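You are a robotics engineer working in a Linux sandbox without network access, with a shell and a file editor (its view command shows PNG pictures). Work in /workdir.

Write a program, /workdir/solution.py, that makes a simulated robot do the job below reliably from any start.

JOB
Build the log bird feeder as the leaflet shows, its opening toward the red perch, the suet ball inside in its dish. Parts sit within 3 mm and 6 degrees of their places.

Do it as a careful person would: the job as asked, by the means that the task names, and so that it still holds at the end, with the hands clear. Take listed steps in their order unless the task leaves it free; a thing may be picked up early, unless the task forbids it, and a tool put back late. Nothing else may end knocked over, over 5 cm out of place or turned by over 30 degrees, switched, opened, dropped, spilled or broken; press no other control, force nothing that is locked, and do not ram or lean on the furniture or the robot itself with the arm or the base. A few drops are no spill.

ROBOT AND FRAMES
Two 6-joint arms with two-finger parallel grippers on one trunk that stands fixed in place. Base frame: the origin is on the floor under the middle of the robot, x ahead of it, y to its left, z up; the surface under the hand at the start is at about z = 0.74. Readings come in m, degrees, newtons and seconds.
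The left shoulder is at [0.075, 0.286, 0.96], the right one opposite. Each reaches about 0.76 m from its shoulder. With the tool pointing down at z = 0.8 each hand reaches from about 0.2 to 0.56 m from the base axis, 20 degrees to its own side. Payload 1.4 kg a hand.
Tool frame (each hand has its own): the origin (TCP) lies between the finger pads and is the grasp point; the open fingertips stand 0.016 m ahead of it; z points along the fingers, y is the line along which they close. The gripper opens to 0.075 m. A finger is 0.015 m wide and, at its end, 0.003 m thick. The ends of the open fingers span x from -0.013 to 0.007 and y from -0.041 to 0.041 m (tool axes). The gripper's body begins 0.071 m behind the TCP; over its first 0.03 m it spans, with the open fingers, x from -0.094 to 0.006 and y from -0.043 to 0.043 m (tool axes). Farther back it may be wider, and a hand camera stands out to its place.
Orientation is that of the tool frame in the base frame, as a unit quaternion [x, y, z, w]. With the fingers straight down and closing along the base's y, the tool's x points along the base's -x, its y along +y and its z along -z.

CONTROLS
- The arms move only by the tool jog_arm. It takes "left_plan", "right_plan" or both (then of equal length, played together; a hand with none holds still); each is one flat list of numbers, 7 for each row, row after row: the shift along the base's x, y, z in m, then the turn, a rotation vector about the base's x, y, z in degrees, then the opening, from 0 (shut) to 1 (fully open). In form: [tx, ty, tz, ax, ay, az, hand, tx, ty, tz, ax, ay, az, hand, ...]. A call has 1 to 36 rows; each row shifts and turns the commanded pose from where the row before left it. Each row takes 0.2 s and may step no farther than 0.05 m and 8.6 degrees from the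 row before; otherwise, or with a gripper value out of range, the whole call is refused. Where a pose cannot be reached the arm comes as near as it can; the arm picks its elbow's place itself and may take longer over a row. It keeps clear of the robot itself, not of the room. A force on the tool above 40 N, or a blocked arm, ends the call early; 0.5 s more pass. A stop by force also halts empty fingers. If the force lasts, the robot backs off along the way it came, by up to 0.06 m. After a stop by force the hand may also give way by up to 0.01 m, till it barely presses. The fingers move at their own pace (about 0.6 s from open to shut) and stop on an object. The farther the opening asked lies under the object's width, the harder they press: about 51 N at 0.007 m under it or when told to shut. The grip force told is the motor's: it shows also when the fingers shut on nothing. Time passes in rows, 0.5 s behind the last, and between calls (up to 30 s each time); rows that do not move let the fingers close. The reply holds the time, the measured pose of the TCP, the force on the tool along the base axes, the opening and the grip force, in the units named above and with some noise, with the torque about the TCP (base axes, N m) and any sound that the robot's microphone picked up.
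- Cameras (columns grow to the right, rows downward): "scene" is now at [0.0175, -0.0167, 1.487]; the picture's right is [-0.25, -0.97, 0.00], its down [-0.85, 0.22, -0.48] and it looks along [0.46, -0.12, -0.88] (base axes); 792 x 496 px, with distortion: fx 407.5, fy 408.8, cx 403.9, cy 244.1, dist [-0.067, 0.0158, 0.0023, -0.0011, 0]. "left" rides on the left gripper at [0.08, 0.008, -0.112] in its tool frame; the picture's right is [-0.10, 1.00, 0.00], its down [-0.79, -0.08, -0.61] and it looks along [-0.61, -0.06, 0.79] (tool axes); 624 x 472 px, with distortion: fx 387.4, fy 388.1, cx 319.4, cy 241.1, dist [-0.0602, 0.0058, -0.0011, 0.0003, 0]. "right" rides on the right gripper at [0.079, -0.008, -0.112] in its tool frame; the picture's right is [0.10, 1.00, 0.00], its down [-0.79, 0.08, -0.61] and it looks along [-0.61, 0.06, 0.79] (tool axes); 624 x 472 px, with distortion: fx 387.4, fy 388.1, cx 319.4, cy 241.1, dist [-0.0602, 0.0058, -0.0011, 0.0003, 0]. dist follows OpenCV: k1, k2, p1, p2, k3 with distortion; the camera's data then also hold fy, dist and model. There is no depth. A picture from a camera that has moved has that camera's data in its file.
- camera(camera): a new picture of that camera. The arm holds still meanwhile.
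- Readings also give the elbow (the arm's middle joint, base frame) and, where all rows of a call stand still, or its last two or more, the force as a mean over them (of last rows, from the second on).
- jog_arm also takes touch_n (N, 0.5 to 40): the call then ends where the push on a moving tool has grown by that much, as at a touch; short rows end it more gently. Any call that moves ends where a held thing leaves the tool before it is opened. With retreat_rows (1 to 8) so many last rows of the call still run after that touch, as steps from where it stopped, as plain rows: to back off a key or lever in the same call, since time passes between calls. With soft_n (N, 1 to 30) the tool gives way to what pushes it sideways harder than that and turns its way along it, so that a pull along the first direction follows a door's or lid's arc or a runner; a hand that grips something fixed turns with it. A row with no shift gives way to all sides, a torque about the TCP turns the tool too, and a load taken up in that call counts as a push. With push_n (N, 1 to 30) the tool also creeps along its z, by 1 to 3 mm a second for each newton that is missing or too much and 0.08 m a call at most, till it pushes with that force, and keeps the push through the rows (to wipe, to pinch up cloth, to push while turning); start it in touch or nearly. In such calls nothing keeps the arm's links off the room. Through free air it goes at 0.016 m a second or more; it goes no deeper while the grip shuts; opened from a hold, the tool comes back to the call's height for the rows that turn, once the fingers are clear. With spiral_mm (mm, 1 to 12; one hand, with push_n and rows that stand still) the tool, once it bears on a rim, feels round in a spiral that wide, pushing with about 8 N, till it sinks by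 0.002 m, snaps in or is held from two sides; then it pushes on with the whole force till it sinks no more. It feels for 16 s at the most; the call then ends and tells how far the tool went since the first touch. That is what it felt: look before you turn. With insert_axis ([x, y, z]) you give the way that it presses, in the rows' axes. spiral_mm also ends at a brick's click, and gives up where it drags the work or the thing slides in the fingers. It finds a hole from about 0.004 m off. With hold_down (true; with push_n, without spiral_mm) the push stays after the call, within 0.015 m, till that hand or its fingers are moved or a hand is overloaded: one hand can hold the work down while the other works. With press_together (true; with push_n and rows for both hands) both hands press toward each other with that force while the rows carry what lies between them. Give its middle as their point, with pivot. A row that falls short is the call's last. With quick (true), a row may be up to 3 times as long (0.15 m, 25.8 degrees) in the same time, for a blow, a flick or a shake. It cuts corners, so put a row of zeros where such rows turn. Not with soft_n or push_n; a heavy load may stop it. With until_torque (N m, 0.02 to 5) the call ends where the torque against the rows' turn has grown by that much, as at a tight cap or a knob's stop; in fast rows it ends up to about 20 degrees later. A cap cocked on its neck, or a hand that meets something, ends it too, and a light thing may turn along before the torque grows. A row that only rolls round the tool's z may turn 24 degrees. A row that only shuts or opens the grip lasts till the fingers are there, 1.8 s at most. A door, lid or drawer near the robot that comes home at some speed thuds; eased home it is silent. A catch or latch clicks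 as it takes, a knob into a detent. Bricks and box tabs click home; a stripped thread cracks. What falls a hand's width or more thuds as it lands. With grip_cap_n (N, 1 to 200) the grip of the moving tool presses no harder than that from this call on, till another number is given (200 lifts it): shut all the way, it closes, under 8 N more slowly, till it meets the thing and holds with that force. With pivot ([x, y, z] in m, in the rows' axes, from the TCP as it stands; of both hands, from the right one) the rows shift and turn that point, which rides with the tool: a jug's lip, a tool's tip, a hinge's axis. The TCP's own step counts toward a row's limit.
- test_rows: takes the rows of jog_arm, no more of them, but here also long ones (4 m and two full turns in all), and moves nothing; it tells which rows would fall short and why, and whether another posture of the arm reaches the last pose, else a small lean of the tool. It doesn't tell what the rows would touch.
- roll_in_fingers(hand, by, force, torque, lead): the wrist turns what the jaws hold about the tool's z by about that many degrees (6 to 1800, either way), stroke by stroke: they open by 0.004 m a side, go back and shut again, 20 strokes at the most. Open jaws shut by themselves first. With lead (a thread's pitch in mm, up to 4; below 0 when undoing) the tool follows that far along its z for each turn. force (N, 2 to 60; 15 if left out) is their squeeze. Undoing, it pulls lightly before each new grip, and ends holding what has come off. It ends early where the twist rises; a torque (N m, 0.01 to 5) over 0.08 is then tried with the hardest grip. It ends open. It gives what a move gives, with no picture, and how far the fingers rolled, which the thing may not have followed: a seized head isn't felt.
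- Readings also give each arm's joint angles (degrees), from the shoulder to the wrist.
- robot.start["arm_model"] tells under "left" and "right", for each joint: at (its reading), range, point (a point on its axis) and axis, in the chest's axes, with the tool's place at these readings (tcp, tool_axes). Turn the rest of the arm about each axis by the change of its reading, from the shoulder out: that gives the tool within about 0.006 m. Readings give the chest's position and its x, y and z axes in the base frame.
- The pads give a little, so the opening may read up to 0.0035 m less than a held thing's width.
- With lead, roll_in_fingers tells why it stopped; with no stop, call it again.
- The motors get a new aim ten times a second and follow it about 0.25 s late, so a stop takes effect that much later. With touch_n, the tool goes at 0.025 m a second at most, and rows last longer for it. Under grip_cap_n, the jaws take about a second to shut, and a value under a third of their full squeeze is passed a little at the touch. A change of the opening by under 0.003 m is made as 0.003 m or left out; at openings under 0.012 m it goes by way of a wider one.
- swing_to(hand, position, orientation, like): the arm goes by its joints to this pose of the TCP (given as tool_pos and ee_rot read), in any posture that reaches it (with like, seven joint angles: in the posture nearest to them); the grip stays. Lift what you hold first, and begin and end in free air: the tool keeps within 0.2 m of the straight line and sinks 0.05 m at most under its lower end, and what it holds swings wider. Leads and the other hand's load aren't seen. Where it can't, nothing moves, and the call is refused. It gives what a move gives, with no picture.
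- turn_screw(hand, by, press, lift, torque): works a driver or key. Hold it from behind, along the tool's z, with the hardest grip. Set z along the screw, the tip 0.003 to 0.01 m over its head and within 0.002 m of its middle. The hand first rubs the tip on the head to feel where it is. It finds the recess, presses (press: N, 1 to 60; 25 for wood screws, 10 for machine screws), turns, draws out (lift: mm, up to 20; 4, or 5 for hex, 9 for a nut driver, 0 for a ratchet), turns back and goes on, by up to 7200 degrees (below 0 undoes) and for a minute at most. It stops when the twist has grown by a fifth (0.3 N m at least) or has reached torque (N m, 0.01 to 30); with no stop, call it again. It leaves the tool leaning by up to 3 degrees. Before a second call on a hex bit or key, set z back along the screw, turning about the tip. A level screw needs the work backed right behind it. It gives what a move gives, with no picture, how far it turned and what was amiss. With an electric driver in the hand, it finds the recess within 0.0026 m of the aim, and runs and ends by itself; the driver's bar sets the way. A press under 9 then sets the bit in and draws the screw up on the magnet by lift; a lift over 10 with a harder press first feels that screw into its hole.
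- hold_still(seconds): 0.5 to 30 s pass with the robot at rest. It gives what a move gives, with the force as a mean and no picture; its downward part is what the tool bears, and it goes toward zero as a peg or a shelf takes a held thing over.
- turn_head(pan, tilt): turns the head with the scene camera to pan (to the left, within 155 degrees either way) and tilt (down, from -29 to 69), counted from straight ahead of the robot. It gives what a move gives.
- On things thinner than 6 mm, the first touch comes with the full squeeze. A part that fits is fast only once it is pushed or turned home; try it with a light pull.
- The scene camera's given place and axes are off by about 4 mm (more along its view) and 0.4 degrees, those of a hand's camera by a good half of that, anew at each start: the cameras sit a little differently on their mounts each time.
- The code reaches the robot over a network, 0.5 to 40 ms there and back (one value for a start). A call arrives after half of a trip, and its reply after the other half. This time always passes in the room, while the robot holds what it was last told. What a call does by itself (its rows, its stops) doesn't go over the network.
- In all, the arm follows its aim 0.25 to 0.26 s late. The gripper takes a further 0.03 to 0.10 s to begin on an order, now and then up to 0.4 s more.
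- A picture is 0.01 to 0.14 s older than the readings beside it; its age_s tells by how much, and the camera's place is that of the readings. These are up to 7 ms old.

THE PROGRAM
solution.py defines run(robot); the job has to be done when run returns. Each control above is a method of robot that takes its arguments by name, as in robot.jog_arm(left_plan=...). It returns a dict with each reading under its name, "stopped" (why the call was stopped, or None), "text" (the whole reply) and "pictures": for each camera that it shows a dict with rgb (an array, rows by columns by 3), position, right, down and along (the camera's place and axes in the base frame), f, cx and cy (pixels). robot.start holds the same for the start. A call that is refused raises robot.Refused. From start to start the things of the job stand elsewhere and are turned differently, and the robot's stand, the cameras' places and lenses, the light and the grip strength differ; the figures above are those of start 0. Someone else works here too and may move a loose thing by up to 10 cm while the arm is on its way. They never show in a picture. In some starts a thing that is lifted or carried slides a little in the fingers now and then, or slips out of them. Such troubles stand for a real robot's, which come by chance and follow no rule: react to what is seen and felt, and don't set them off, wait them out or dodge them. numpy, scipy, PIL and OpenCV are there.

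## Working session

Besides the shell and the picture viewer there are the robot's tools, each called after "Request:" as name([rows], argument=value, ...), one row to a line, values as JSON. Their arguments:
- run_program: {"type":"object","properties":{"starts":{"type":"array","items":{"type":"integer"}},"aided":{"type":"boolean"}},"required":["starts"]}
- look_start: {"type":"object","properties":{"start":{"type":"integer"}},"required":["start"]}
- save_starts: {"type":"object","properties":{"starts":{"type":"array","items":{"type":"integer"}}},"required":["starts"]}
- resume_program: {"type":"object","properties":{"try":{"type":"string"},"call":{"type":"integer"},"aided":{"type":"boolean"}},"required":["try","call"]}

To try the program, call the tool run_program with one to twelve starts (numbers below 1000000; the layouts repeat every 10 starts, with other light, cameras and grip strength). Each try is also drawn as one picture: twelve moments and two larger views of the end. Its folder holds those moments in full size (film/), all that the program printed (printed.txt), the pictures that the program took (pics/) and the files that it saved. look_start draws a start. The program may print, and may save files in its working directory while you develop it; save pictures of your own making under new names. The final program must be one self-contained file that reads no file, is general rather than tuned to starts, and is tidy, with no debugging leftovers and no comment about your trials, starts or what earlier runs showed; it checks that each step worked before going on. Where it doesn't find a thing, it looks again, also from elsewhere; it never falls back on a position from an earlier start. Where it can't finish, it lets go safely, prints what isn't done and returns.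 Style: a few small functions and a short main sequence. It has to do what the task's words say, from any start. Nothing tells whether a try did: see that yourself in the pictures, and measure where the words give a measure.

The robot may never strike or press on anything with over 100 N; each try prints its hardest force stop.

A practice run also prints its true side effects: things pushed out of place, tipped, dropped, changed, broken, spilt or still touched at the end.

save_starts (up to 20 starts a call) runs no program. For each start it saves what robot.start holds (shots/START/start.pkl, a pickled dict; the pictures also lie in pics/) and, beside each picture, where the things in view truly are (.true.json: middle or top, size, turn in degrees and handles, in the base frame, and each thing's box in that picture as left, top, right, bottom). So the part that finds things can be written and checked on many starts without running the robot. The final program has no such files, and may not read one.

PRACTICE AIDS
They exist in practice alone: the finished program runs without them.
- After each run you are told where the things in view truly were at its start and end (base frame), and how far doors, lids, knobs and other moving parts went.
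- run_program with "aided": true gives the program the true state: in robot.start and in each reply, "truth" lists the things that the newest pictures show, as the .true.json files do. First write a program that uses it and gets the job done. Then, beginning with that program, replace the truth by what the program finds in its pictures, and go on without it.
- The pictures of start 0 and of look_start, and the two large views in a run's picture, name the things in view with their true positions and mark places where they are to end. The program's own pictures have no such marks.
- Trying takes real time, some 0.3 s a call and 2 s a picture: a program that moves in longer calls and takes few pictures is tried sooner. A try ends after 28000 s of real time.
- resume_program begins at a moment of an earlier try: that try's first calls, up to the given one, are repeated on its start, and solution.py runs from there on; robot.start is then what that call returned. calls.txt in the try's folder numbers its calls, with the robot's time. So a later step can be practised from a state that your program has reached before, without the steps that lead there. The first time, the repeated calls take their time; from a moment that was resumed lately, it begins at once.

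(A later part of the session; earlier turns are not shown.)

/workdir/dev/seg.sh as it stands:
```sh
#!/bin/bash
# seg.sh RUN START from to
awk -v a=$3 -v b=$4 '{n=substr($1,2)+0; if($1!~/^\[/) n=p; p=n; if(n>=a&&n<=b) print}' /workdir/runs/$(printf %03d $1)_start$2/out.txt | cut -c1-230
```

```bash
cd /workdir; cat src/g_plan.py
```

```text
# ---------------------------------------------------------------- ways to hold the parts

Holds = namedtuple("Holds", "tools width cost")
PAD = np.array(box((-5, 1, 7), [0], (2, 8, 14))) * MM
ACROSS = {"x": turn("z", 90), "y": np.eye(4), "z": turn("x", 90)}

# The axis along which the fingers close, the width there, and the box in which they may pinch (mm).
FACES = {
    "cross": [("y", 18, (-70, 0, 7), (70, 0, 25)), ("z", 32, (-28, -5, 16), (28, 5, 16))],
    "long": [("y", 18, (-90, 0, 7), (90, 0, 25)), ("z", 32, (-48, -5, 16), (48, 5, 16))],
    "stub": [("y", 18, (-25, 0, 7), (25, 0, 25)), ("x", 50, (0, -10, 3), (0, 10, 29)),
             ("z", 32, (16, -5, 16), (21, 5, 16)), ("z", 32, (-21, -5, 16), (-16, 5, 16))],
    "gable": [("y", 18, (-70, 0, 12), (70, 0, 34)), ("z", 49, (-1, -5, 24.5), (1, 5, 24.5))],
    "ridge": [("y", 14, (-105, 0, 12), (105, 0, 27)), ("z", 30, (-50, -5, 15), (50, 5, 15))],
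    "roof": [("y", 12, (-95, -13, 16), (95, -13, 21)), ("z", 6, (78, -42, 3), (100, 42, 3)),
             ("z", 6, (-100, -42, 3), (-78, 42, 3))],
    "turret": [("y", 28, (-8, 0, 24), (8, 0, 38))],
    "dish": [("y", 54, (-3, 0, 15), (3, 0, 18)), ("y", 54, (-3, 0, 2), (3, 0, 6))],
    "ball": [("y", 40, (-1, 0, 21), (1, 0, 22))],
}


def symmetries(kind):
    count = {"roof": 1, "turret": 4, "dish": 24, "ball": 24}.get(kind, 2)
    turns = turn("z", np.arange(count) * 360 / count)
    flipped = turns @ shift(z=0.032) @ turn("x", 180)
    return np.vstack([turns, flipped]) if kind in ("cross", "long", "stub") else turns


def hold_cost(kind, tools, width):
    """Good holds are central, cover the pads, and leave the part in the camera's view and clear of the hand."""
    shape = SHAPES[kind]
    inside = shape.gaps(apply(tools, PAD).reshape(-1, 3)).min(1).reshape(len(tools), -1) < 0
    cover = np.ones(len(tools)) if kind in ("turret", "dish") else inside.mean(1)
    x, y, z = np.moveaxis(apply(inverse(tools), shape.points[::1 + len(shape.points) // 300]) / MM, -1, 0)
    under_finger = (z < 18) & (x < 12) & (x > -12 + 0.85 * (z - 16))
    struck = (z < -50) | (under_finger & (np.abs(y) > width / MM / 2 + 1.5))
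    unseen = (x - 80 > -0.14 * (z + 112)).any(1)
    lever = length((tools @ PINCH)[:, :3, 3] - shape.middle)
    return np.where(struck.any(1) | (cover < 0.3), np.inf, 4 * (1 - cover) ** 2 + (lever / 0.06) ** 2 + 0.6 * unseen)


@functools.cache
def holds_of(kind, count=2500):
    dice, found = np.random.default_rng(0), []
    for axis, width, low, high in FACES[kind]:
        tools = (dice.choice(symmetries(kind), count) @ shift(*dice.uniform(low, high, (count, 3)).T * MM) @ ACROSS[axis]
                 @ turn("y", dice.uniform(0, 360, count)) @ turn("z", dice.choice([0, 180], count)) @ inverse(PINCH))
        found.append((tools, np.full(count, width * MM), hold_cost(kind, tools, width * MM)))
    holds = Holds(*map(np.concatenate, zip(*found)))
    return cheapest(holds, holds.cost, len(holds.cost))


def cheapest(options, cost, count):
    """The possible options at a new cost; of too many, the cheaper ones and some others."""
    order = np.argsort(cost)[:np.isfinite(cost).sum()]
    if len(order) > count:
        order = order[np.unique((np.linspace(0, 0.85, count) ** 3 * (len(order) - count)).astype(int) + np.arange(count))]
    return type(options)(*(field[order] for field in options._replace(cost=cost)))


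# ---------------------------------------------------------------- room to move

def thinned(points, spacing):
    kept, room = [], np.full(len(points), np.inf)
    while room.max() > spacing:
        kept.append(points[room.argmax()])
        room = np.minimum(room, length(points - kept[-1]))
    return np.array(kept)


FINGER_POINTS = np.vstack([SHAPES["finger"].corners, thinned(SHAPES["finger"].points[SHAPES["finger"].points[:, 2] > -0.03], 0.005),
                           thinned(SHAPES["finger"].points, 0.016)])
PALM_POINTS = thinned(np.vstack([SHAPES["palm"].corners, SHAPES["palm"].points]), 0.016)


def hand_points(opening):
    finger = FINGER_POINTS + np.multiply.outer(opening / 2, [0, 1, 0])[..., None, :]
    return np.concatenate([finger, finger * [1, -1, 1], np.broadcast_to(PALM_POINTS, (*np.shape(opening), *PALM_POINTS.shape))], -2)


class Ground:
    """Height maps of the table and what stands on it, grown by three margins."""
    CELL, CORNER, SIZE, MARGINS = 0.002, np.array([-0.4, -1.1]), np.array([750, 1100]), (0.002, 0.006, 0.014)

    def __init__(self, table, bodies):
        x, y = np.ogrid[:self.SIZE[0], :self.SIZE[1]]
        x, y = x * self.CELL + self.CORNER[0], y * self.CELL + self.CORNER[1]
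        (near, right), (far, left) = table.min(0), table.max(0)
        over_table = (x > max(near, 0.185)) & (x < far) & (y > right - 0.03) & (y < left + 0.03)
        height = np.where(over_table, 0, np.where(np.hypot(x - 0.06, np.abs(y) - 0.3) < 0.47, 0.9, 2)).astype(np.float32)
        for body in bodies:
            low, patch = self.patch(body.kind, body.world.tobytes())
            window = height[low[0]:low[0] + patch.shape[0], low[1]:low[1] + patch.shape[1]]
            np.maximum(window, patch, out=window)
        self.maps = []
        for margin in self.MARGINS:
            brush = cv2.getStructuringElement(cv2.MORPH_ELLIPSE, (2 * round(margin / self.CELL) + 1,) * 2)
            self.maps.append(np.maximum(cv2.dilate(height, brush) + margin * 0.7, TABLE_Z + 0.002 + margin / 4))

    @classmethod
    def cells(cls, points):
        return np.clip((points[..., :2] - cls.CORNER) / cls.CELL + 0.5, 0, cls.SIZE - 1).astype(int)

    @classmethod
    @functools.lru_cache(100)
    def patch(cls, kind, placing):
        T, shape = np.frombuffer(placing).reshape(4, 4), SHAPES[kind]
        cells = cls.cells(apply(T, shape.corners))
        low, high = cells.min(0), cells.max(0) + 1
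        grid = np.moveaxis(np.mgrid[low[0]:high[0], low[1]:high[1]], 0, -1) * cls.CELL + cls.CORNER - T[:2, 3]
        rays = np.c_[grid.reshape(-1, 2) / 50, np.full(grid.size // 2, -1)]
        distance = shape.cast(50 * T[2, :3], rays @ T[:3, :3])[0]
        return low, (T[2, 3] + 50 - distance).reshape(grid.shape[:2])

    def depths(self, points):
        """For each margin, how deep the deepest of each set of points lies in the ground."""
        cells = self.cells(points) @ [self.SIZE[1], 1]
        return np.array([(height.take(cells) - points[..., 2]).max(-1) for height in self.maps])

    def crowding(self, points):
        tight, close, near = self.depths(points)
        return np.where(tight > 0.002, np.inf, np.maximum(tight, 0) / 0.0004 + 1.5 * np.clip(close / 0.006, 0, 1) + 0.4 * np.clip(near / 0.006, 0, 1))


def strain(arm, tools):
    """Grows as the arm nears full stretch, a joint's end or a posture in which it has had trouble."""
    q = arm.true_angles(tools)
    bent = np.minimum(q[..., 2], q[..., 2] - arm.errors[1, 2] + 2 * DEG) / DEG
    room = np.minimum(q - arm.errors[1] - JOINT_LOW, JOINT_HIGH - q + arm.errors[1]) / DEG
    room[..., 2] = np.where(bent < 90, 90, room[..., 2])
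    cost = (np.maximum(48 - bent, 0) / 20) ** 2 + ((np.maximum(12 - room, 0) / 8) ** 2).sum(-1)
    cost += sum(2 * np.exp(-(length(q - arm.errors[1] - posture) / 0.3) ** 2) for posture in arm.unlucky)
    return np.where((bent > 20) & (room > 1).all(-1), cost, np.inf)


def effort(arm, tools, opening, ground, rise=0.035):
    """The cost of coming down into these tool poses."""
    cost = strain(arm, tools)
    for chunk in np.array_split(np.argwhere(np.isfinite(cost)), 1 + np.isfinite(cost).sum() // 2000):
        at = tuple(chunk.T)
        cost[at] = np.maximum(cost[at], strain(arm, shift(z=rise) @ tools[at])) + 1 + tools[at][:, 2, 2]
        cost[at] += ground.crowding(apply(tools[at], hand_points(np.broadcast_to(opening, cost.shape)[at])))
    return cost


def nearness(arm, tools, other):
    """Grows as an arm with its tool in these poses comes close to the other arm."""
    links = arm.links_at(arm.angles_for(tools))
    points = np.concatenate([apply(T, body.shape.spots[:30]) for T, body in zip(links, arm.bodies)], 1).reshape(-1, 3)
    gaps = np.min([body.shape.gaps(apply(inverse(body.world), points)).min(1) for body in other.bodies], 0)
    return (np.maximum(0.06 - gaps.reshape(len(tools), -1).min(1), 0) / 0.012) ** 2


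def way_to(arm, goal, ground):
    """A short chain of postures that takes the arm, and what it holds, over everything to the goal."""
    points = hand_points(max(arm.grip, arm.opening))[::2]
    if arm.held:
        points = np.vstack([points, apply(arm.held_pose(), arm.held.shape.spots[:60])])

    def raised(q):
        high = np.r_[q[0], np.array([5, 88, 55, 0]) * DEG, q[5]]
        return np.array([q + share * (high - q) - [0, lift * DEG, 0, 0, 0, 0] for share, lift in (
            (0, 0), (0.15, 0), (0.3, 0), (0.6, 0), (1, 0), (0, 4), (0, 9), (0, 18), (0.25, 9), (0.5, 14))])

    def cost(a, b):
        _, wrist, tool = arm.links_at(np.linspace(a, b, 16 + int(np.abs(b - a).max() * 10)))
        tight, _, near = ground.depths(np.concatenate([apply(tool, points), apply(wrist, SHAPES["wrist"].corners)], -2))
        span = length((b - a) * [1, 1, 0.7, 0.5, 0.4, 0.3])
        return span * (1 + (3000 * np.maximum(tight, 0) + 200 * np.maximum(near + 0.015, 0)).mean(0))

    ups, downs = raised(arm.aim), raised(goal)
    total = cost(arm.aim, ups)[:, None] + cost(ups[:, None], downs) + cost(downs, goal)
    i, j = np.unravel_index(total.argmin(), total.shape)
    return [ups[i]] * bool(i) + [downs[j]] * bool(j) + [goal]


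# ---------------------------------------------------------------- planning a part's journey

Picks = namedtuple("Picks", "tools width cost approach opening")
Leg = namedtuple("Leg", "cost action arm hold target taker_hold", defaults=[None] * 5)
RELEASE_GAP, RELEASE_HEIGHT = 0.009, 0.002
EASY = 4


def picks_of(part, arm, ground, skews=4):
    """The holds that an arm can take on a lying part, also with the fingers askew where it is far away."""
    holds, dice = holds_of(part.kind), np.random.default_rng(0)
    placed = part.world @ holds.tools
    index = np.repeat(np.flatnonzero((placed[:, 2, 2] < -0.35) & (np.abs(placed[:, 2, 1]) < 0.6)), skews + 2)
    lean, twist = dice.uniform(-1, 1, (2, len(index))) * [[35], [50]] * (np.arange(len(index)) % (skews + 2) > 1)
    lean, twist = lean * dice.random(len(index)) ** 2, twist * dice.random(len(index)) ** 0.5 * (part.kind != "dish")
    pinches = placed[index] @ PINCH
    level = unit(np.cross(pinches[:, :3, 1], [0, 0, 1])) * lean[:, None] * DEG
    pinches[:, :3, :3] = turn("z", twist)[:, :3, :3] @ Rotation.from_rotvec(level).as_matrix() @ pinches[:, :3, :3]
    gap = dice.uniform(8, 26, len(index)) + np.hypot(lean, twist) * dice.uniform(0.3, 1, len(index))
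    opening, tools = np.minimum(holds.width[index] + gap * MM, FULL_OPENING), pinches @ inverse(PINCH)
    cost = holds.cost[index] + effort(arm, tools, opening, ground) + 3 * (lean != 0) + (lean / 10) ** 2 + (twist / 15) ** 2
    to_end = (part.shape.high[0] - np.abs((holds.tools[index] @ PINCH)[:, 0, 3])) / MM
    cost += (np.maximum(0.5 * np.abs(twist) - to_end, 0) / 3) ** 2
    return cheapest(Picks(holds.tools[index], holds.width[index], cost, inverse(part.world) @ tools, opening), cost, 300)


def seat_costs(kind, seat, arm, holds, ground):
    """For each hold the least cost of setting the part in its seat, and the part's pose for that.

    The camera should look down on the house, and the fingers should centre the turret along the ridge."""
    leans = np.array([0, -2.5, 2.5, -5, 5, -8, 8] if kind in ("long", "ridge") else [0])
    seat = seat @ shift(z=0.007 if kind == "ball" else RELEASE_HEIGHT)
    poses = (seat @ shift(z=0.007) @ turn("x", leans)[:, None] @ shift(z=-0.007) @ symmetries(kind)).reshape(-1, 4, 4)
    tools = poses[:, None] @ holds.tools
    cost = 1.5 * effort(arm, tools, holds.width + RELEASE_GAP, ground, 0.025)
    cost += np.repeat(np.abs(leans) / 2.5, len(symmetries(kind)))[:, None]
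    cost += (8 if kind in ("turret", "dish") else 2) * (1 + (tools @ arm.camera.local)[..., 2, 2]) ** 2
    cost += 10 * (kind == "turret") * (tools[..., :3, 1] @ seat[:3, 1]) ** 2
    return cost.min(0), poses[cost.argmin(0)]


def free_places(kind, ground, count=120):
    """Upright poses for a part on bare table within easy reach, with a cost for being hemmed in."""
    dice, shape = np.random.default_rng(0), SHAPES[kind]
    x, y = dice.uniform(0.27, 0.52, 3000), np.clip(dice.normal(0, dice.choice([0.06, 0.3], 3000)), -0.55, 0.55)
    places = on_table(x, y, dice.uniform(0, 360, len(x)))
    rims = [apply(places, shape.spots * [1, 1, 0] + shape.spot_normals * [room, room, 0] + [0, 0, 0.01]) for room in (0.004, 0.025)]
    touching, hemmed = (ground.depths(rim)[2] > 0 for rim in rims)
    return places[~touching][:count], 0.5 * hemmed[~touching][:count]


def meeting_costs(arm, holds, meetings, ground):
    tools = meetings[:, None] @ holds.tools
    own_side = SIDE[arm.side] * apply(tools, [-WRIST_TO_TCP])[..., 0, 1]
    cornered = np.isinf(strain(arm, tools @ shift(z=-0.04)))
    return effort(arm, tools, holds.width, ground, 0) + 3 * cornered + (np.maximum(0.12 - own_side, 0) / 0.04) ** 2


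def clash_costs(first, second):
    """Grows as two hands on one part, or on their ways to it, come close to each other."""
    points = hand_points(np.minimum(second.width + 0.025, FULL_OPENING))[:, ::2]
    points = np.concatenate([points - [0, 0, back] for back in (0, 0.03, 0.06)], 1)
    gaps = []
    for tool, width in zip(first.tools, first.width):
        seen = apply(inverse(tool) @ second.tools, points).reshape(-1, 3)
        beside = np.c_[seen[:, 0], np.maximum(np.abs(seen[:, 1]) - width / 2 - 0.008, 0.002), seen[:, 2]]
        gap = np.minimum(SHAPES["palm"].gaps(seen).min(1) - 0.008, SHAPES["finger"].gaps(beside).min(1))
        gaps.append(gap.reshape(len(points), -1).min(1))
    return np.where(np.greater(gaps, 0.005), (0.012 / np.maximum(gaps, 0.005)) ** 2, np.inf)


class Journey:
    """Chooses the next leg for a part: into its seat, onto a handier place on the table, or to the other hand."""

    def __init__(self, kind, seat, arms, ground):
        self.kind, self.seat, self.arms, self.ground = kind, seat, arms, ground

    def places(self):
        return free_places(self.kind, self.ground)

    @functools.cache
    def last_holds(self, arm):
        """The holds with which an arm can seat the part; without a seat, the good ones."""
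        holds = holds_of(self.kind)
        holds = cheapest(holds, holds.cost, 24000 // len(symmetries(self.kind)))
        if self.seat is None:
            return cheapest(holds, np.where(holds.tools[:, 2, 2] < -0.8, holds.cost, np.inf), 40)
        return cheapest(holds, holds.cost + seat_costs(self.kind, self.seat, arm, holds, self.ground)[0], 40)

    def table_costs(self, arm, holds):
        """The cost of each place (and each way up, for logs) with each hold."""
        places, crowding = self.places
        ways = symmetries(self.kind)[::1 + len(symmetries(self.kind)) // 6]
        cost = effort(arm, places[:, None, None] @ ways[:, None] @ holds.tools, holds.width + 0.016, self.ground)
        return cost.min(1) + crowding[:, None] + holds.cost, places[:, None] @ ways[cost.argmin(1)]

    def to_seat(self, arm, holds):
        if self.seat is None:
            return Leg(np.inf)
        cost, poses = seat_costs(self.kind, self.seat, arm, holds, self.ground)
        i = (cost + holds.cost).argmin()
        return Leg(cost[i] + holds.cost[i], "seat", arm, one_of(holds, i), poses[i])

    def onward_costs(self):
        return np.hstack([self.table_costs(arm, self.last_holds(arm))[0] for arm in self.arms]).min(1, initial=25)

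    def to_table(self, arm, holds):
        holds = cheapest(holds, holds.cost, 30)
        cost, poses = self.table_costs(arm, holds)
        cost += 2 + self.onward_costs[:, None]
        place, i = np.unravel_index(cost.argmin(), cost.shape)
        return Leg(cost[place, i], "table", arm, one_of(holds, i), poses[place, i])

    def to_other_hand(self, arm, holds):
        taker, dice = next(other for other in self.arms if other is not arm), np.random.default_rng(0)
        holds, wanted = cheapest(holds, holds.cost, 30), self.last_holds(taker)
        if not len(wanted.cost):
            wanted = Journey(self.kind, None, self.arms, self.ground).last_holds(taker)
            wanted = wanted._replace(cost=wanted.cost + 4 + self.onward_costs.min())
        meetings = shift(dice.uniform(0.34, 0.5, 500), 0, dice.uniform(0.9, 1.04, 500))
        meetings[:, :3, :3] = Rotation.random(500, 0).as_matrix()
        meetings = meetings @ pose(-SHAPES[self.kind].middle)
        cost = ((meeting_costs(arm, holds, meetings, self.ground) + holds.cost)[:, :, None] + clash_costs(holds, wanted)
                + (meeting_costs(taker, wanted, meetings, self.ground) + wanted.cost)[:, None] + 6)
        meeting, i, j = np.unravel_index(cost.argmin(), cost.shape)
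        return Leg(cost[meeting, i, j], "hand", arm, one_of(holds, i), meetings[meeting], one_of(wanted, j))

    def last_resort(self, arm):
        """A pose in which a part in an awkward hold can be let go on the table, whichever way up it comes."""
        tools = (self.places[0][:, None] @ turn("y", range(-60, 61, 20)) @ DOWN).reshape(-1, 4, 4)
        points = np.vstack([apply(arm.held_pose(), arm.held.shape.corners), hand_points(arm.opening) + [0, 0, 0.004]])
        tools = shift(z=TABLE_Z + 0.002 - apply(tools, points)[..., 2].min(1)) @ tools
        poses = tools @ arm.held_pose()
        return poses[(effort(arm, tools, arm.opening + 0.016, self.ground) - 20 * poses[:, 2, 2] + 300 * poses[:, 2, 3]).argmin()]

    def next_leg(self, options):
        """The best leg from any of these (arm, holds)."""
        best = Leg(np.inf)
        for plan, good_enough in ((self.to_seat, 5), (self.to_table, 14), (self.to_other_hand, 0)):
            legs = [plan(arm, holds) for arm, holds in options if len(holds.cost)]
            best = min([best, *legs], key=lambda leg: leg.cost)
            if best.cost < good_enough:
                break
        return best


def one_of(options, index):
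    return type(options)(*(field[index] for field in options))


def in_house(x, y, z, yaw=0):
    return shift(x * MM, y * MM, z * MM) @ turn("z", yaw)


FRONT_ROOF = in_house(0, -35.75, 140.1) @ turn("x", ROOF_PITCH) @ shift(y=-0.015)

# The leaflet's steps: each part, its seat on the base (the perch is at -y) and how deep it engages (mm).
Step = namedtuple("Step", "number kind seat depth")
STEPS = [Step(number, kind, seat, depth * MM) for number, (kind, seat, depth) in enumerate([
    ("dish", in_house(0, 0, 22), 7), ("ball", in_house(0, 0, 26), 20),
    ("cross", in_house(-65, 0, 33, 90), 14), ("cross", in_house(65, 0, 33, 90), 14),
    ("long", in_house(0, 45, 51), 14), ("stub", in_house(-65, -45, 51), 14), ("stub", in_house(65, -45, 51), 14),
    ("cross", in_house(-65, 0, 69, 90), 14), ("cross", in_house(65, 0, 69, 90), 14),
    ("long", in_house(0, 45, 87), 14), ("long", in_house(0, -45, 87), 14),
    ("gable", in_house(-65, 0, 105, 90), 14), ("gable", in_house(65, 0, 105, 90), 14),
    ("ridge", in_house(0, 0, 138), 16),
    ("roof", turn("z", 180) @ FRONT_ROOF, 12), ("roof", FRONT_ROOF, 12),
    ("turret", in_house(0, 0, 168), 14),
])]
```

```bash
cd /workdir; cat src/b_shapes.py
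```

```text
# ---------------------------------------------------------------- shapes

CLOTH, PALE, OAK, DARK, SHINGLE, RED, GREEN, SLATE, METAL, PAPER, OTHER = range(11)


class Shape:
    """A union of convex pieces (material, corners in mm, edge radius in mm), with points along its edges.

    Hollow edges get a radius below zero."""

    def __init__(self, pieces):
        hulls = [ConvexHull(np.array(corners, float) * MM) for _, corners, _ in pieces]
        planes = [np.unique(h.equations.round(6), axis=0) for h in hulls]
        self.planes = np.vstack(planes)
        self.first_plane = np.cumsum([0] + [len(p) for p in planes[:-1]])
        self.materials = np.array([p[0] for p in pieces])
        corners = np.vstack([h.points for h in hulls])
        self.low, self.high = corners.min(0), corners.max(0)
        self.middle = (self.low + self.high) / 2
        rows = np.vstack([self.edge_rows(h, p[0], p[2] * MM) for h, p in zip(hulls, pieces)])
        self.points, self.along, self.face_a, self.face_b = (rows[:, i:i + 3] for i in (0, 3, 6, 9))
        self.spacing, self.radius, self.material, self.fellows = rows[:, 12], rows[:, 13], rows[:, 14].astype(int), rows[:, 15]
        self.corners = corners[ConvexHull(corners).vertices]
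        self.sprinkle(hulls)

    def sprinkle(self, hulls, count=150):
        """Spreads spots evenly over the surface."""
        dice = np.random.default_rng(0)
        triangles = np.vstack([h.points[h.simplices] for h in hulls])
        normals = np.vstack([h.equations[:, :3] for h in hulls])
        materials = np.repeat(self.materials, [len(h.simplices) for h in hulls])
        areas = length(np.cross(triangles[:, 1] - triangles[:, 0], triangles[:, 2] - triangles[:, 0])) / 2
        faces = dice.choice(len(areas), 2000, p=areas / areas.sum())
        points = (dice.dirichlet(np.ones(3), len(faces))[..., None] * triangles[faces]).sum(1)
        room = 1.0 * (self.gaps(points + normals[faces] * 0.2 * MM).min(1) > 0)
        self.spot_area, chosen = areas.sum() * room.mean() / count, []
        for _ in range(count):
            chosen.append(room.argmax())
            room = np.minimum(room, length(points - points[chosen[-1]]))
        self.spots, self.spot_normals, self.spot_materials = points[chosen], normals[faces[chosen]], materials[faces[chosen]]

    def edge_rows(self, hull, material, radius):
        rows = []
        for face, neighbours in enumerate(hull.neighbors):
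            for k, other in enumerate(neighbours):
                a, b = hull.equations[[face, other], :3]
                if other < face or a @ b > 0.9999:
                    continue
                p, q = hull.points[np.delete(hull.simplices[face], k)]
                size = length(q - p)
                count = max(1, round(size / (2.5 * MM if size < 0.035 else 4 * MM)))
                rows += [np.r_[p + (q - p) * (i + 0.5) / count, (q - p) / size, a, b, size / count, radius, material, count]
                         for i in range(count)]
        rows = np.array(rows)
        beside = unit(rows[:, 6:9] - rows[:, 9:12]) * 0.2 * MM
        same = self.materials == material
        beyond = (rows[:, 6:9] + rows[:, 9:12]) * 0.2 * MM
        on_a, on_b, on_both = (self.gaps(rows[:, :3] + step)[:, same].min(1) < 0 for step in (beside, -beside, beyond))
        hollow = on_both & (on_a != on_b) & (radius > MM)
        rows[on_a, 6:9] *= -1
        rows[on_b, 9:12] *= -1
        rows[hollow, 13] = -0.1 * MM
        return rows[hollow | ~(on_a | on_b)]

    def gaps(self, points):
        """How far each point lies outside each piece."""
        return np.maximum.reduceat(points @ self.planes[:, :3].T + self.planes[:, 3], self.first_plane, axis=1)

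    def cast(self, origin, rays):
        """Distance and material of the first hit of each ray."""
        distance, material = np.full(len(rays), np.inf), np.zeros(len(rays), int)
        a, b = (self.low - origin) / (rays + 1e-12), (self.high - origin) / (rays + 1e-12)
        near = np.flatnonzero(np.minimum(a, b).max(1) < np.maximum(a, b).min(1))
        if len(near):
            slope = (rays[near] @ self.planes[:, :3].T).astype(np.float32) + 1e-12
            reach = -(self.planes[:, :3] @ origin + self.planes[:, 3]).astype(np.float32) / slope
            enter = np.maximum.reduceat(np.where(slope < 0, reach, 0), self.first_plane, axis=1)
            leave = np.minimum.reduceat(np.where(slope > 0, reach, np.inf), self.first_plane, axis=1)
            enter[(enter >= leave) | (enter == 0)] = np.inf
            distance[near], material[near] = enter.min(1), self.materials[enter.argmin(1)]
        return distance, material


def box(xs, ys, zs):
    return list(itertools.product(xs, ys, zs))


def both(size, middle=0):
    return middle - size / 2, middle + size / 2


def circle(radius, z, x=0, y=0, sides=16):
    return [(x + radius * math.cos(a), y + radius * math.sin(a), z) for a in np.arange(sides) * math.tau / sides]


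def tube(material, inner, outer, zs, radius=0.5, sides=24):
    rings = np.array([circle(r, z, sides=sides) for r in (inner, outer) for z in zs])
    return [(material, np.vstack([rings[:, i - 1], rings[:, i]]), radius) for i in range(sides)]


def moved(pieces, T):
    return [(material, apply(T, corners), radius) for material, corners, radius in pieces]


def notched(material, size, notches, width=18, height=32, above=7, below=7):
    cuts = [-size / 2, *(x for n in notches for x in both(19.6, n)), size / 2]
    return ([(material, box(cuts[i:i + 2], both(width), (0, height)), 1.7) for i in range(0, len(cuts), 2)]
            + [(material, box(both(19.6, n), both(width), (below, height - above)), 1.7) for n in notches])


def gable_pieces():
    cuts = (7.8, 35.2, 54.8, 70)
    half = [(PALE, [(x, y, z) for x in cuts[i:i + 2] for y in both(18) for z in (7 * (i == 1), 53 - x / 2)], 1.3)
            for i in range(3)]
    peg = circle(3.45, 0, sides=12) + circle(3.45, 9.7, sides=12) + circle(2, 11.7, sides=12)
    half += moved([(DARK, peg, 0)], shift(35.75, 0, 35.1) @ turn("y", ROOF_PITCH))
    return half + moved(half, turn("z", 180)) + [(PALE, box(both(15.6), both(18), (0, 40)), 1.3)]


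def roof_pieces():
    holes = [(METAL, circle(4.3, 5, x, 15) + circle(4.3, 6.05, x, 15), 0) for x in (-65, 65)]
    return [(SHINGLE, box(both(210), both(84.4), (0, 6)), 0.6), (OAK, box(both(190), both(12, -13), (6, 20)), 1.3), *holes]


def turret_pieces():
    posts = [(RED, box(both(4, x), both(4, y), (20, 42)), 0) for x in both(20) for y in both(20)]
    waist = box(both(12.5), both(12.5), [52])
    return [(RED, box(both(24), both(24), (0, 20)), 0.6), (RED, box(both(30), both(30), (42, 43)) + waist, 0),
            (RED, waist + [(0, 0, 66)], 0), (OAK, circle(7, 26, sides=8) + circle(3, 38, sides=8), 0), *posts]


def base_pieces():
    sill = notched(OAK, 180, (-65, 65), height=25, below=0)
    bar = moved([(RED, circle(3, -35, sides=10) + circle(3, 35, sides=10), 0)], shift(0, -75, 42.1) @ turn("y", 90))
    legs = [(RED, circle(3, 22, x, -75, 10) + circle(3, 38, x, -75, 10), 0) for x in (-40, 40)]
    return ([(SLATE, box(both(220), both(170), (0, 22)), 3)] + tube(OAK, 28.9, 33.2, (22, 28)) + bar + legs
            + moved(sill, shift(0, 45, 22)) + moved(sill, shift(0, -45, 22)))


def finger_pieces():
    cuts = [box((x, 8), ys, [z]) for z, x, ys in
            ((16, -6.3, (0.45, 1.8)), (-13.6, -32, (1.35, 7.1)), (-50.2, -57.4, (2.5, 22.3)), (-63, -72, (2.9, 25)))]
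    return [(METAL, a + b, 0) for a, b in zip(cuts, cuts[1:])]


def palm_pieces():
    camera = moved([(METAL, box(both(22), both(38), (-24, -4)), 0)], shift(80, 0, -112) @ turn("y", -37.6))
    return [(METAL, box((-94, 8), both(90), (-101, -61)), 0), (METAL, circle(31, -100, -44, sides=8) + circle(31, -195, -44, sides=8), 0),
            (METAL, box((-20, 85), both(10), (-131, -123)), 0), *camera]


ROOF_PITCH = math.atan(0.5) / DEG
SHAPES = {kind: Shape(pieces) for kind, pieces in {
    "cross": notched(PALE, 140, (-45, 45)),
    "long": notched(OAK, 180, (-65, 65)),
    "stub": notched(OAK, 50, (0,)),
    "gable": gable_pieces(),
    "ridge": notched(DARK, 210, (-65, 65), 14, 30, above=0) + [(DARK, box(both(7.8), both(7.8), (30, 44)), 1.2)],
    "roof": roof_pieces(),
    "turret": turret_pieces(),
    "dish": tube(GREEN, 24.1, 27.1, (0, 20), 0.8) + [(GREEN, circle(25.5, 0) + circle(25.5, 3), 0)],
    "ball": [(PALE, [c for a in np.arange(-84, 90, 14) * DEG
                     for c in circle(20.5 * math.cos(a), 20 + 20.5 * math.sin(a), sides=20)], 0)],
    "base": base_pieces(),
    "leaflet": moved([(PAPER, box(both(420), (0, 3), (0, 297)), 0)], turn("x", -30)),
    "finger": finger_pieces(),
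    "palm": palm_pieces(),
    "wrist": [(METAL, box((-35, 100), both(66), (-108, 35)), 0)],
    "forearm": [(METAL, box((-35, 0), both(90), (-35, 80)) + box([270], both(70), (25, 95)), 0)],
}.items()}
```

```bash
cd /workdir/dev; cat sg.sh; bash sg.sh 29 6004 692 864 | cut -c1-220 | head -150
```

```text
#!/bin/bash
/workdir/dev/seg.sh $@ | sed 's/ d([^)]*)//g; s/ look//; s/ [0-9]*s\]/]/; s/ [0-9.]*$//' | cut -c1-170
[692]   rl sup.40/.54 part.39/35,.19/12 err(0.7 -0.2 0.1 0.1 -0.0 -0.0) F(4 -1 0)
[692] HOUSE c2(-0.3 0.6) c3(0.5 -0.4) l4(0.2 0.1) s5(0.5 -0.2) s6(1.0 -0.5) c7(0.5 -0.2) c8(1.1 -0.0) l9(0.1 -0.6) l10(0.3 -0.2) g11(-0.0 -0.9) g12(0.1 0.3) r13(-0.2 -0.6
[695]   seats 0:0.00/0 1:0.11/2 2:0.70/6 3:0.40/7 4:0.34/4 5:0.46/4 6:0.37/4 7:0.69/7 8:0.32/7 9:0.00/0 10:0.60/24 11:0.59/17 12:0.54/16 13:0.69/40 14:0.35/31
[695] survey True 19 gone [] new []
[695] === STEP 15 roof
[695] PICK roof right (562 -637 765) tilt49 lean-0 c2.0 at(28 -13 19) w12 o29 mis0 q(-40 74 44 29 34 39)
[697]   r sup.53 part.61/127 err(-34.7 13.0 -29.7 0.2 0.6 0.1) F(-2 2 1)
[699]   r sup.50 part.55/147 err(-27.7 -2.2 -28.9 0.1 0.9 0.3) F(3 -0 1)
[701]   r sup.37 part.41/160 err(-2.4 0.2 -3.0 -0.5 0.0 -0.1) F(-6 7 1)
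[703]   shut 11.0 51.5 F(-1 1 0)
[705]   REFIT roof (-2.1 0.0 2.3 0.1 -0.5 0.0)
[705]   r sup.37 part.42/149 pinch(-3.7 0.3 -3.3 0.1 0.4 -0.2) err(1.3 -0.3 0.3 -0.1 -0.4 0.2) F(-1 1 -3)
[705] SEAT roof right (426 -227 891) tilt54 lean-26 q(-5 16 119 31 51 100)
[709]   rl sup.30/.60 part.29/147,.57/130 pinch(-3.1 0.4 -5.3 0.1 0.6 0.1) err(6.6 1.6 42.3 -1.2 -0.7 0.3) F(-0 -0 1)
[712]   rl sup.33/.63 part.31/148,.64/139 pinch(-3.0 0.4 -5.1 0.1 0.7 0.1) err(2.3 3.6 19.0 0.2 -0.1 0.3) F(-1 -0 2)
[715]   rl sup.33/.61 part.26/147,.59/142 pinch(-2.9 0.3 -5.5 0.1 0.8 0.0) err(-0.2 -0.8 14.4 -0.2 -0.2 0.2) F(0 0 1)
[718]   rl sup.32/.64 part.29/147,.59/141 pinch(-2.9 0.4 -5.1 0.1 0.8 0.1) err(-2.2 0.2 8.1 0.2 0.9 -0.1) F(-1 -1 2)
[722]   rl sup.33/.62 part.31/147,.62/140 pinch(-3.2 0.4 -4.9 0.1 0.6 0.2) err(1.1 -0.6 19.8 0.2 0.3 -0.3) F(-1 1 0)
[725]   rl sup.36/.62 part.30/147,.60/141 pinch(-3.1 0.4 -5.0 0.1 0.6 0.2) err(0.3 0.2 14.5 0.2 -0.1 0.1) F(-0 -0 0)
[728]   rl sup.32/.61 part.27/147,.58/141 pinch(-2.9 0.4 -5.1 0.0 0.9 0.0) err(-1.7 0.1 7.5 0.2 1.0 0.0) F(-1 -1 3)
[731]   rl sup.31/.60 part.28/147,.60/140 pinch(-2.8 0.4 -5.2 0.0 0.7 -0.0) err(-3.3 0.6 5.6 0.2 2.1 -0.0) F(-3 -3 4)
[735]   rl sup.31/.60 part.29/147,.58/143 pinch(-2.9 0.4 -5.2 0.0 0.5 -0.0) err(-3.1 -2.5 19.5 -0.4 0.2 0.1) F(-4 1 -0)
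[738]   rl sup.34/.60 part.31/147,.62/143 pinch(-2.9 0.4 -5.2 0.0 0.4 0.1) err(-3.1 0.0 15.5 0.4 -0.2 -0.0) F(-2 -0 2)
[741]   rl sup.33/.59 part.31/147,.57/143 pinch(-2.9 0.4 -4.9 0.1 0.5 0.1) err(-4.4 -0.4 7.3 0.0 0.7 -0.3) F(-5 -1 4)
[744]   rl sup.33/.59 part.30/144,.63/142 pinch(-2.9 0.4 -5.1 0.1 0.4 0.0) err(-5.6 0.0 4.8 0.1 2.0 -0.4) F(-9 -3 7)
[748]   rl sup.34/.59 part.31/148,.58/142 pinch(-2.9 0.4 -5.0 0.0 0.3 0.0) err(2.5 -4.4 19.1 -0.3 -0.1 0.0) F(-0 -1 2)
[751]   rl sup.34/.59 part.29/145,.62/139 pinch(-2.6 0.2 -6.0 -0.1 0.5 -0.3) err(3.4 -0.5 13.5 -0.0 0.1 -0.0) F(-0 -1 1)
[754]   rl sup.31/.59 part.30/147,.63/139 pinch(-2.9 0.3 -5.8 0.0 0.3 -0.2) err(2.4 0.7 9.1 0.6 0.4 -0.2) F(-6 -2 9)
[758]   rl sup.34/.59 part.32/147,.60/142 pinch(-3.1 0.4 -5.1 0.0 0.4 -0.0) err(-0.5 0.4 19.5 0.2 -0.6 0.0) F(-0 -1 0)
[761]   rl sup.33/.60 part.30/146,.61/137 pinch(-2.6 0.2 -6.0 -0.1 0.6 -0.3) err(1.7 2.1 13.0 -0.3 0.1 0.0) F(-2 -0 0)
[764]   rl sup.35/.60 part.31/147,.60/140 pinch(-3.1 0.4 -5.1 -0.0 0.4 0.0) err(-0.9 1.9 14.4 0.1 0.3 -0.3) F(-1 -0 1)
[767]   rl sup.32/.60 part.29/146,.62/139 pinch(-2.8 0.3 -5.9 -0.0 0.5 -0.2) err(-0.4 5.2 8.7 0.6 -0.1 0.2) F(-8 -0 7)
[771]   rl sup.32/.59 part.30/147,.60/140 pinch(-2.8 0.4 -5.4 -0.1 0.7 -0.1) err(0.3 -0.2 20.3 0.4 -0.5 -0.3) F(-3 1 -0)
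[774]   rl sup.34/.59 part.31/147,.61/141 pinch(-2.9 0.4 -5.5 -0.0 0.6 -0.1) err(0.4 -1.9 14.1 0.1 0.2 -0.2) F(-3 0 -0)
[777]   rl sup.32/.58 part.31/147,.58/141 pinch(-2.9 0.4 -5.4 0.1 0.8 -0.1) err(-0.4 -1.2 9.0 -0.0 -0.1 0.1) F(-10 -1 9)
[778] !! Trouble: the roof does not go into its seat
[784]   seats 0:0.00/0 1:0.05/1 2:0.64/5 3:0.37/7 4:0.27/5 5:0.52/4 6:0.46/4 7:0.61/7 8:0.31/7 9:0.00/0 10:0.67/23 11:0.64/17 12:0.45/16 13:0.69/41 14:0.39/31
[784] survey True 19 gone [] new []
[784] === STEP 15 roof
[784] DOWN roof right (472 126 763) tilt50 lean0 q(40 61 74 1 20 16)
[786]   r sup.46 part.46/147 pinch(-3.7 0.2 -3.1 -0.0 0.6 -0.4) err(-2.5 1.3 13.9 -0.2 -0.5 0.4) F(-2 -1 2)
[791]   seats 0:0.00/0 1:0.05/1 2:0.65/5 3:0.38/7 4:0.27/5 5:0.52/4 6:0.46/4 7:0.60/7 8:0.30/7 9:0.00/0 10:0.68/23 11:0.64/17 12:0.45/16 13:0.69/41 14:0.41/31
[791] survey True 19 gone [] new []
[791] === STEP 15 roof
[791] PICK roof left (504 199 767) tilt23 lean-0 c2.3 at(-47 -13 19) w12 o32 mis0 q(-10 57 68 59 -24 -105)
[794]   l sup.54 part.63/180 err(-19.7 7.8 -44.1 1.3 -0.0 -0.4) F(0 -0 1)
[796]   l sup.54 part.66/171 err(-19.0 -0.0 -40.9 0.0 -0.4 0.4) F(-1 -0 2)
[798]   l sup.50 part.56/191 err(0.7 0.0 0.1 -0.2 0.2 -0.3) F(-1 0 2)
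[800]   shut 11.0 53.1 F(6 -1 6)
[802]   l sup.50 part.60/160 pinch(-1.1 -0.0 -1.4 0.3 -0.1 -0.1) err(1.8 -0.0 1.5 -0.3 0.4 0.1) F(0 0 -3)
[802] SEAT roof left (426 -141 892) tilt35 lean27 q(-55 47 63 32 5 -40)
[806]   lr sup.45/.37 part.36/164,.40/171 pinch(-1.2 -0.0 -3.3 0.3 -2.0 -0.2) err(2.9 -4.5 49.3 0.2 -2.2 -1.0) F(-2 4 -0)
[809]   lr sup.52/.45 part.51/164,.51/168 pinch(-1.0 -0.0 -2.0 0.2 -0.2 -0.3) err(-0.7 -2.1 15.2 -1.0 1.6 -0.1) F(-0 -1 1)
[812]   lr sup.49/.46 part.47/163,.52/165 pinch(-1.0 0.0 -1.9 0.2 -0.2 -0.3) err(-2.4 -1.4 11.2 -0.1 0.6 -0.1) F(-4 5 -0)
[815]   lr sup.48/.45 part.49/164,.51/167 pinch(-1.0 0.0 -1.8 0.2 -0.1 -0.3) err(1.0 -0.3 14.5 -0.1 -0.2 0.0) F(-3 4 -0)
[818]   lr sup.49/.45 part.51/164,.53/163 pinch(-1.0 0.0 -1.8 0.2 -0.1 -0.3) err(0.4 1.6 6.6 0.2 -0.1 0.3) F(-0 1 2)
[821]   lr sup.50/.47 part.52/160,.56/154 pinch(-1.0 0.0 -1.8 0.2 -0.1 -0.3) err(-0.5 1.0 0.9 0.6 0.0 0.0) F(-1 0 1)
[823]   CHECK
[825]   lr sup.56/.48 part.60/157,.57/166 err(-1.2 1.5 -0.7 0.1 0.2 -1.2) F(1 0 -2)
[829]   lr sup.50/.39 part.58/139,.38/163 err(-2.6 3.1 -1.6 0.0 0.1 -1.0) F(4 -3 0)
[829] HOUSE c2(0.5 0.3) c3(0.4 -0.1) l4(0.9 0.5) s5(1.3 0.7) s6(1.0 0.6) c7(1.9 1.4) c8(0.9 0.3) l9(2.1 1.5) l10(2.4 1.7) g11(3.2 1.8) g12(2.5 2.1) r13(3.1 2.1) r14(3.2 2
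[832]   seats 0:0.00/0 1:0.00/0 2:0.75/5 3:0.52/5 4:0.00/0 5:0.57/1 6:0.13/1 7:0.76/2 8:0.35/2 9:0.00/0 10:0.00/0 11:0.65/3 12:0.60/4 13:0.67/29 14:0.26/31 15:0.60/69
[832] survey True 19 gone [] new []
[832] === STEP 16 turret
[832] PICK turret right (296 -541 778) tilt18 lean-0 c0.5 at(-0 -2 31) w28 o46 mis0 q(-45 34 108 45 16 103)
[834]   r sup.50 part.57/92 err(-18.2 -0.2 -41.8 -0.4 -0.6 -1.0) F(-1 0 1)
[836]   r sup.53 part.54/117 err(1.1 -0.1 0.2 0.4 -0.1 0.1) F(-0 1 2)
[838]   shut 26.6 24.0 F(2 -2 1)
[840]   r sup.54 part.58/106 pinch(-0.5 0.0 -2.4 0.0 1.4 -0.4) err(1.7 -0.0 2.6 -0.0 -1.5 0.4) F(1 -1 -2)
[840] SEAT turret right (495 -191 945) tilt19 lean0 q(13 37 63 65 -4 -11)
[844]   rl sup.58/.57 part.64/108,.64/26 pinch(0.6 -0.0 -3.8 0.1 0.8 -0.5) err(-3.1 4.1 49.5 1.3 0.1 1.4) F(-1 -1 0)
[847]   rl sup.63/.56 part.66/107,.66/28 pinch(0.4 0.0 -3.6 0.0 0.9 -0.5) err(-0.2 1.0 20.1 -0.3 -0.6 0.1) F(7 2 2)
[850]   rl sup.62/.56 part.65/107,.63/28 pinch(0.3 -0.0 -3.6 0.0 0.8 -0.5) err(-1.7 3.7 16.0 0.0 -0.0 -0.0) F(8 2 2)
[853]   rl sup.60/.56 part.63/107,.65/27 pinch(0.4 0.0 -3.6 0.0 1.0 -0.5) err(-1.7 3.5 5.5 0.0 0.0 0.0) F(7 1 2)
[856]   rl sup.60/.55 part.65/107,.63/27 pinch(0.4 0.0 -3.6 0.0 1.0 -0.4) err(-1.7 4.2 1.4 0.2 0.0 -0.0) F(6 1 2)
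[858]   CHECK
[860]   rl sup.60/.57 part.66/96,.66/55 err(-2.2 3.5 -0.2 -0.1 0.0 0.1) F(-8 -2 -2)
[864]   rl sup.35/.48 part.43/56,.44/57 err(-3.0 3.8 0.1 0.0 0.0 -0.1) F(5 -1 1)
[864] HOUSE c2(0.6 0.5) c3(0.5 0.2) l4(1.2 1.0) s5(1.3 1.0) s6(1.3 1.1) c7(2.3 1.5) c8(0.9 0.9) l9(2.6 2.4) l10(2.6 2.3) g11(3.6 2.5) g12(3.0 3.1) r13(3.8 2.7) r14(3.6 3.
```

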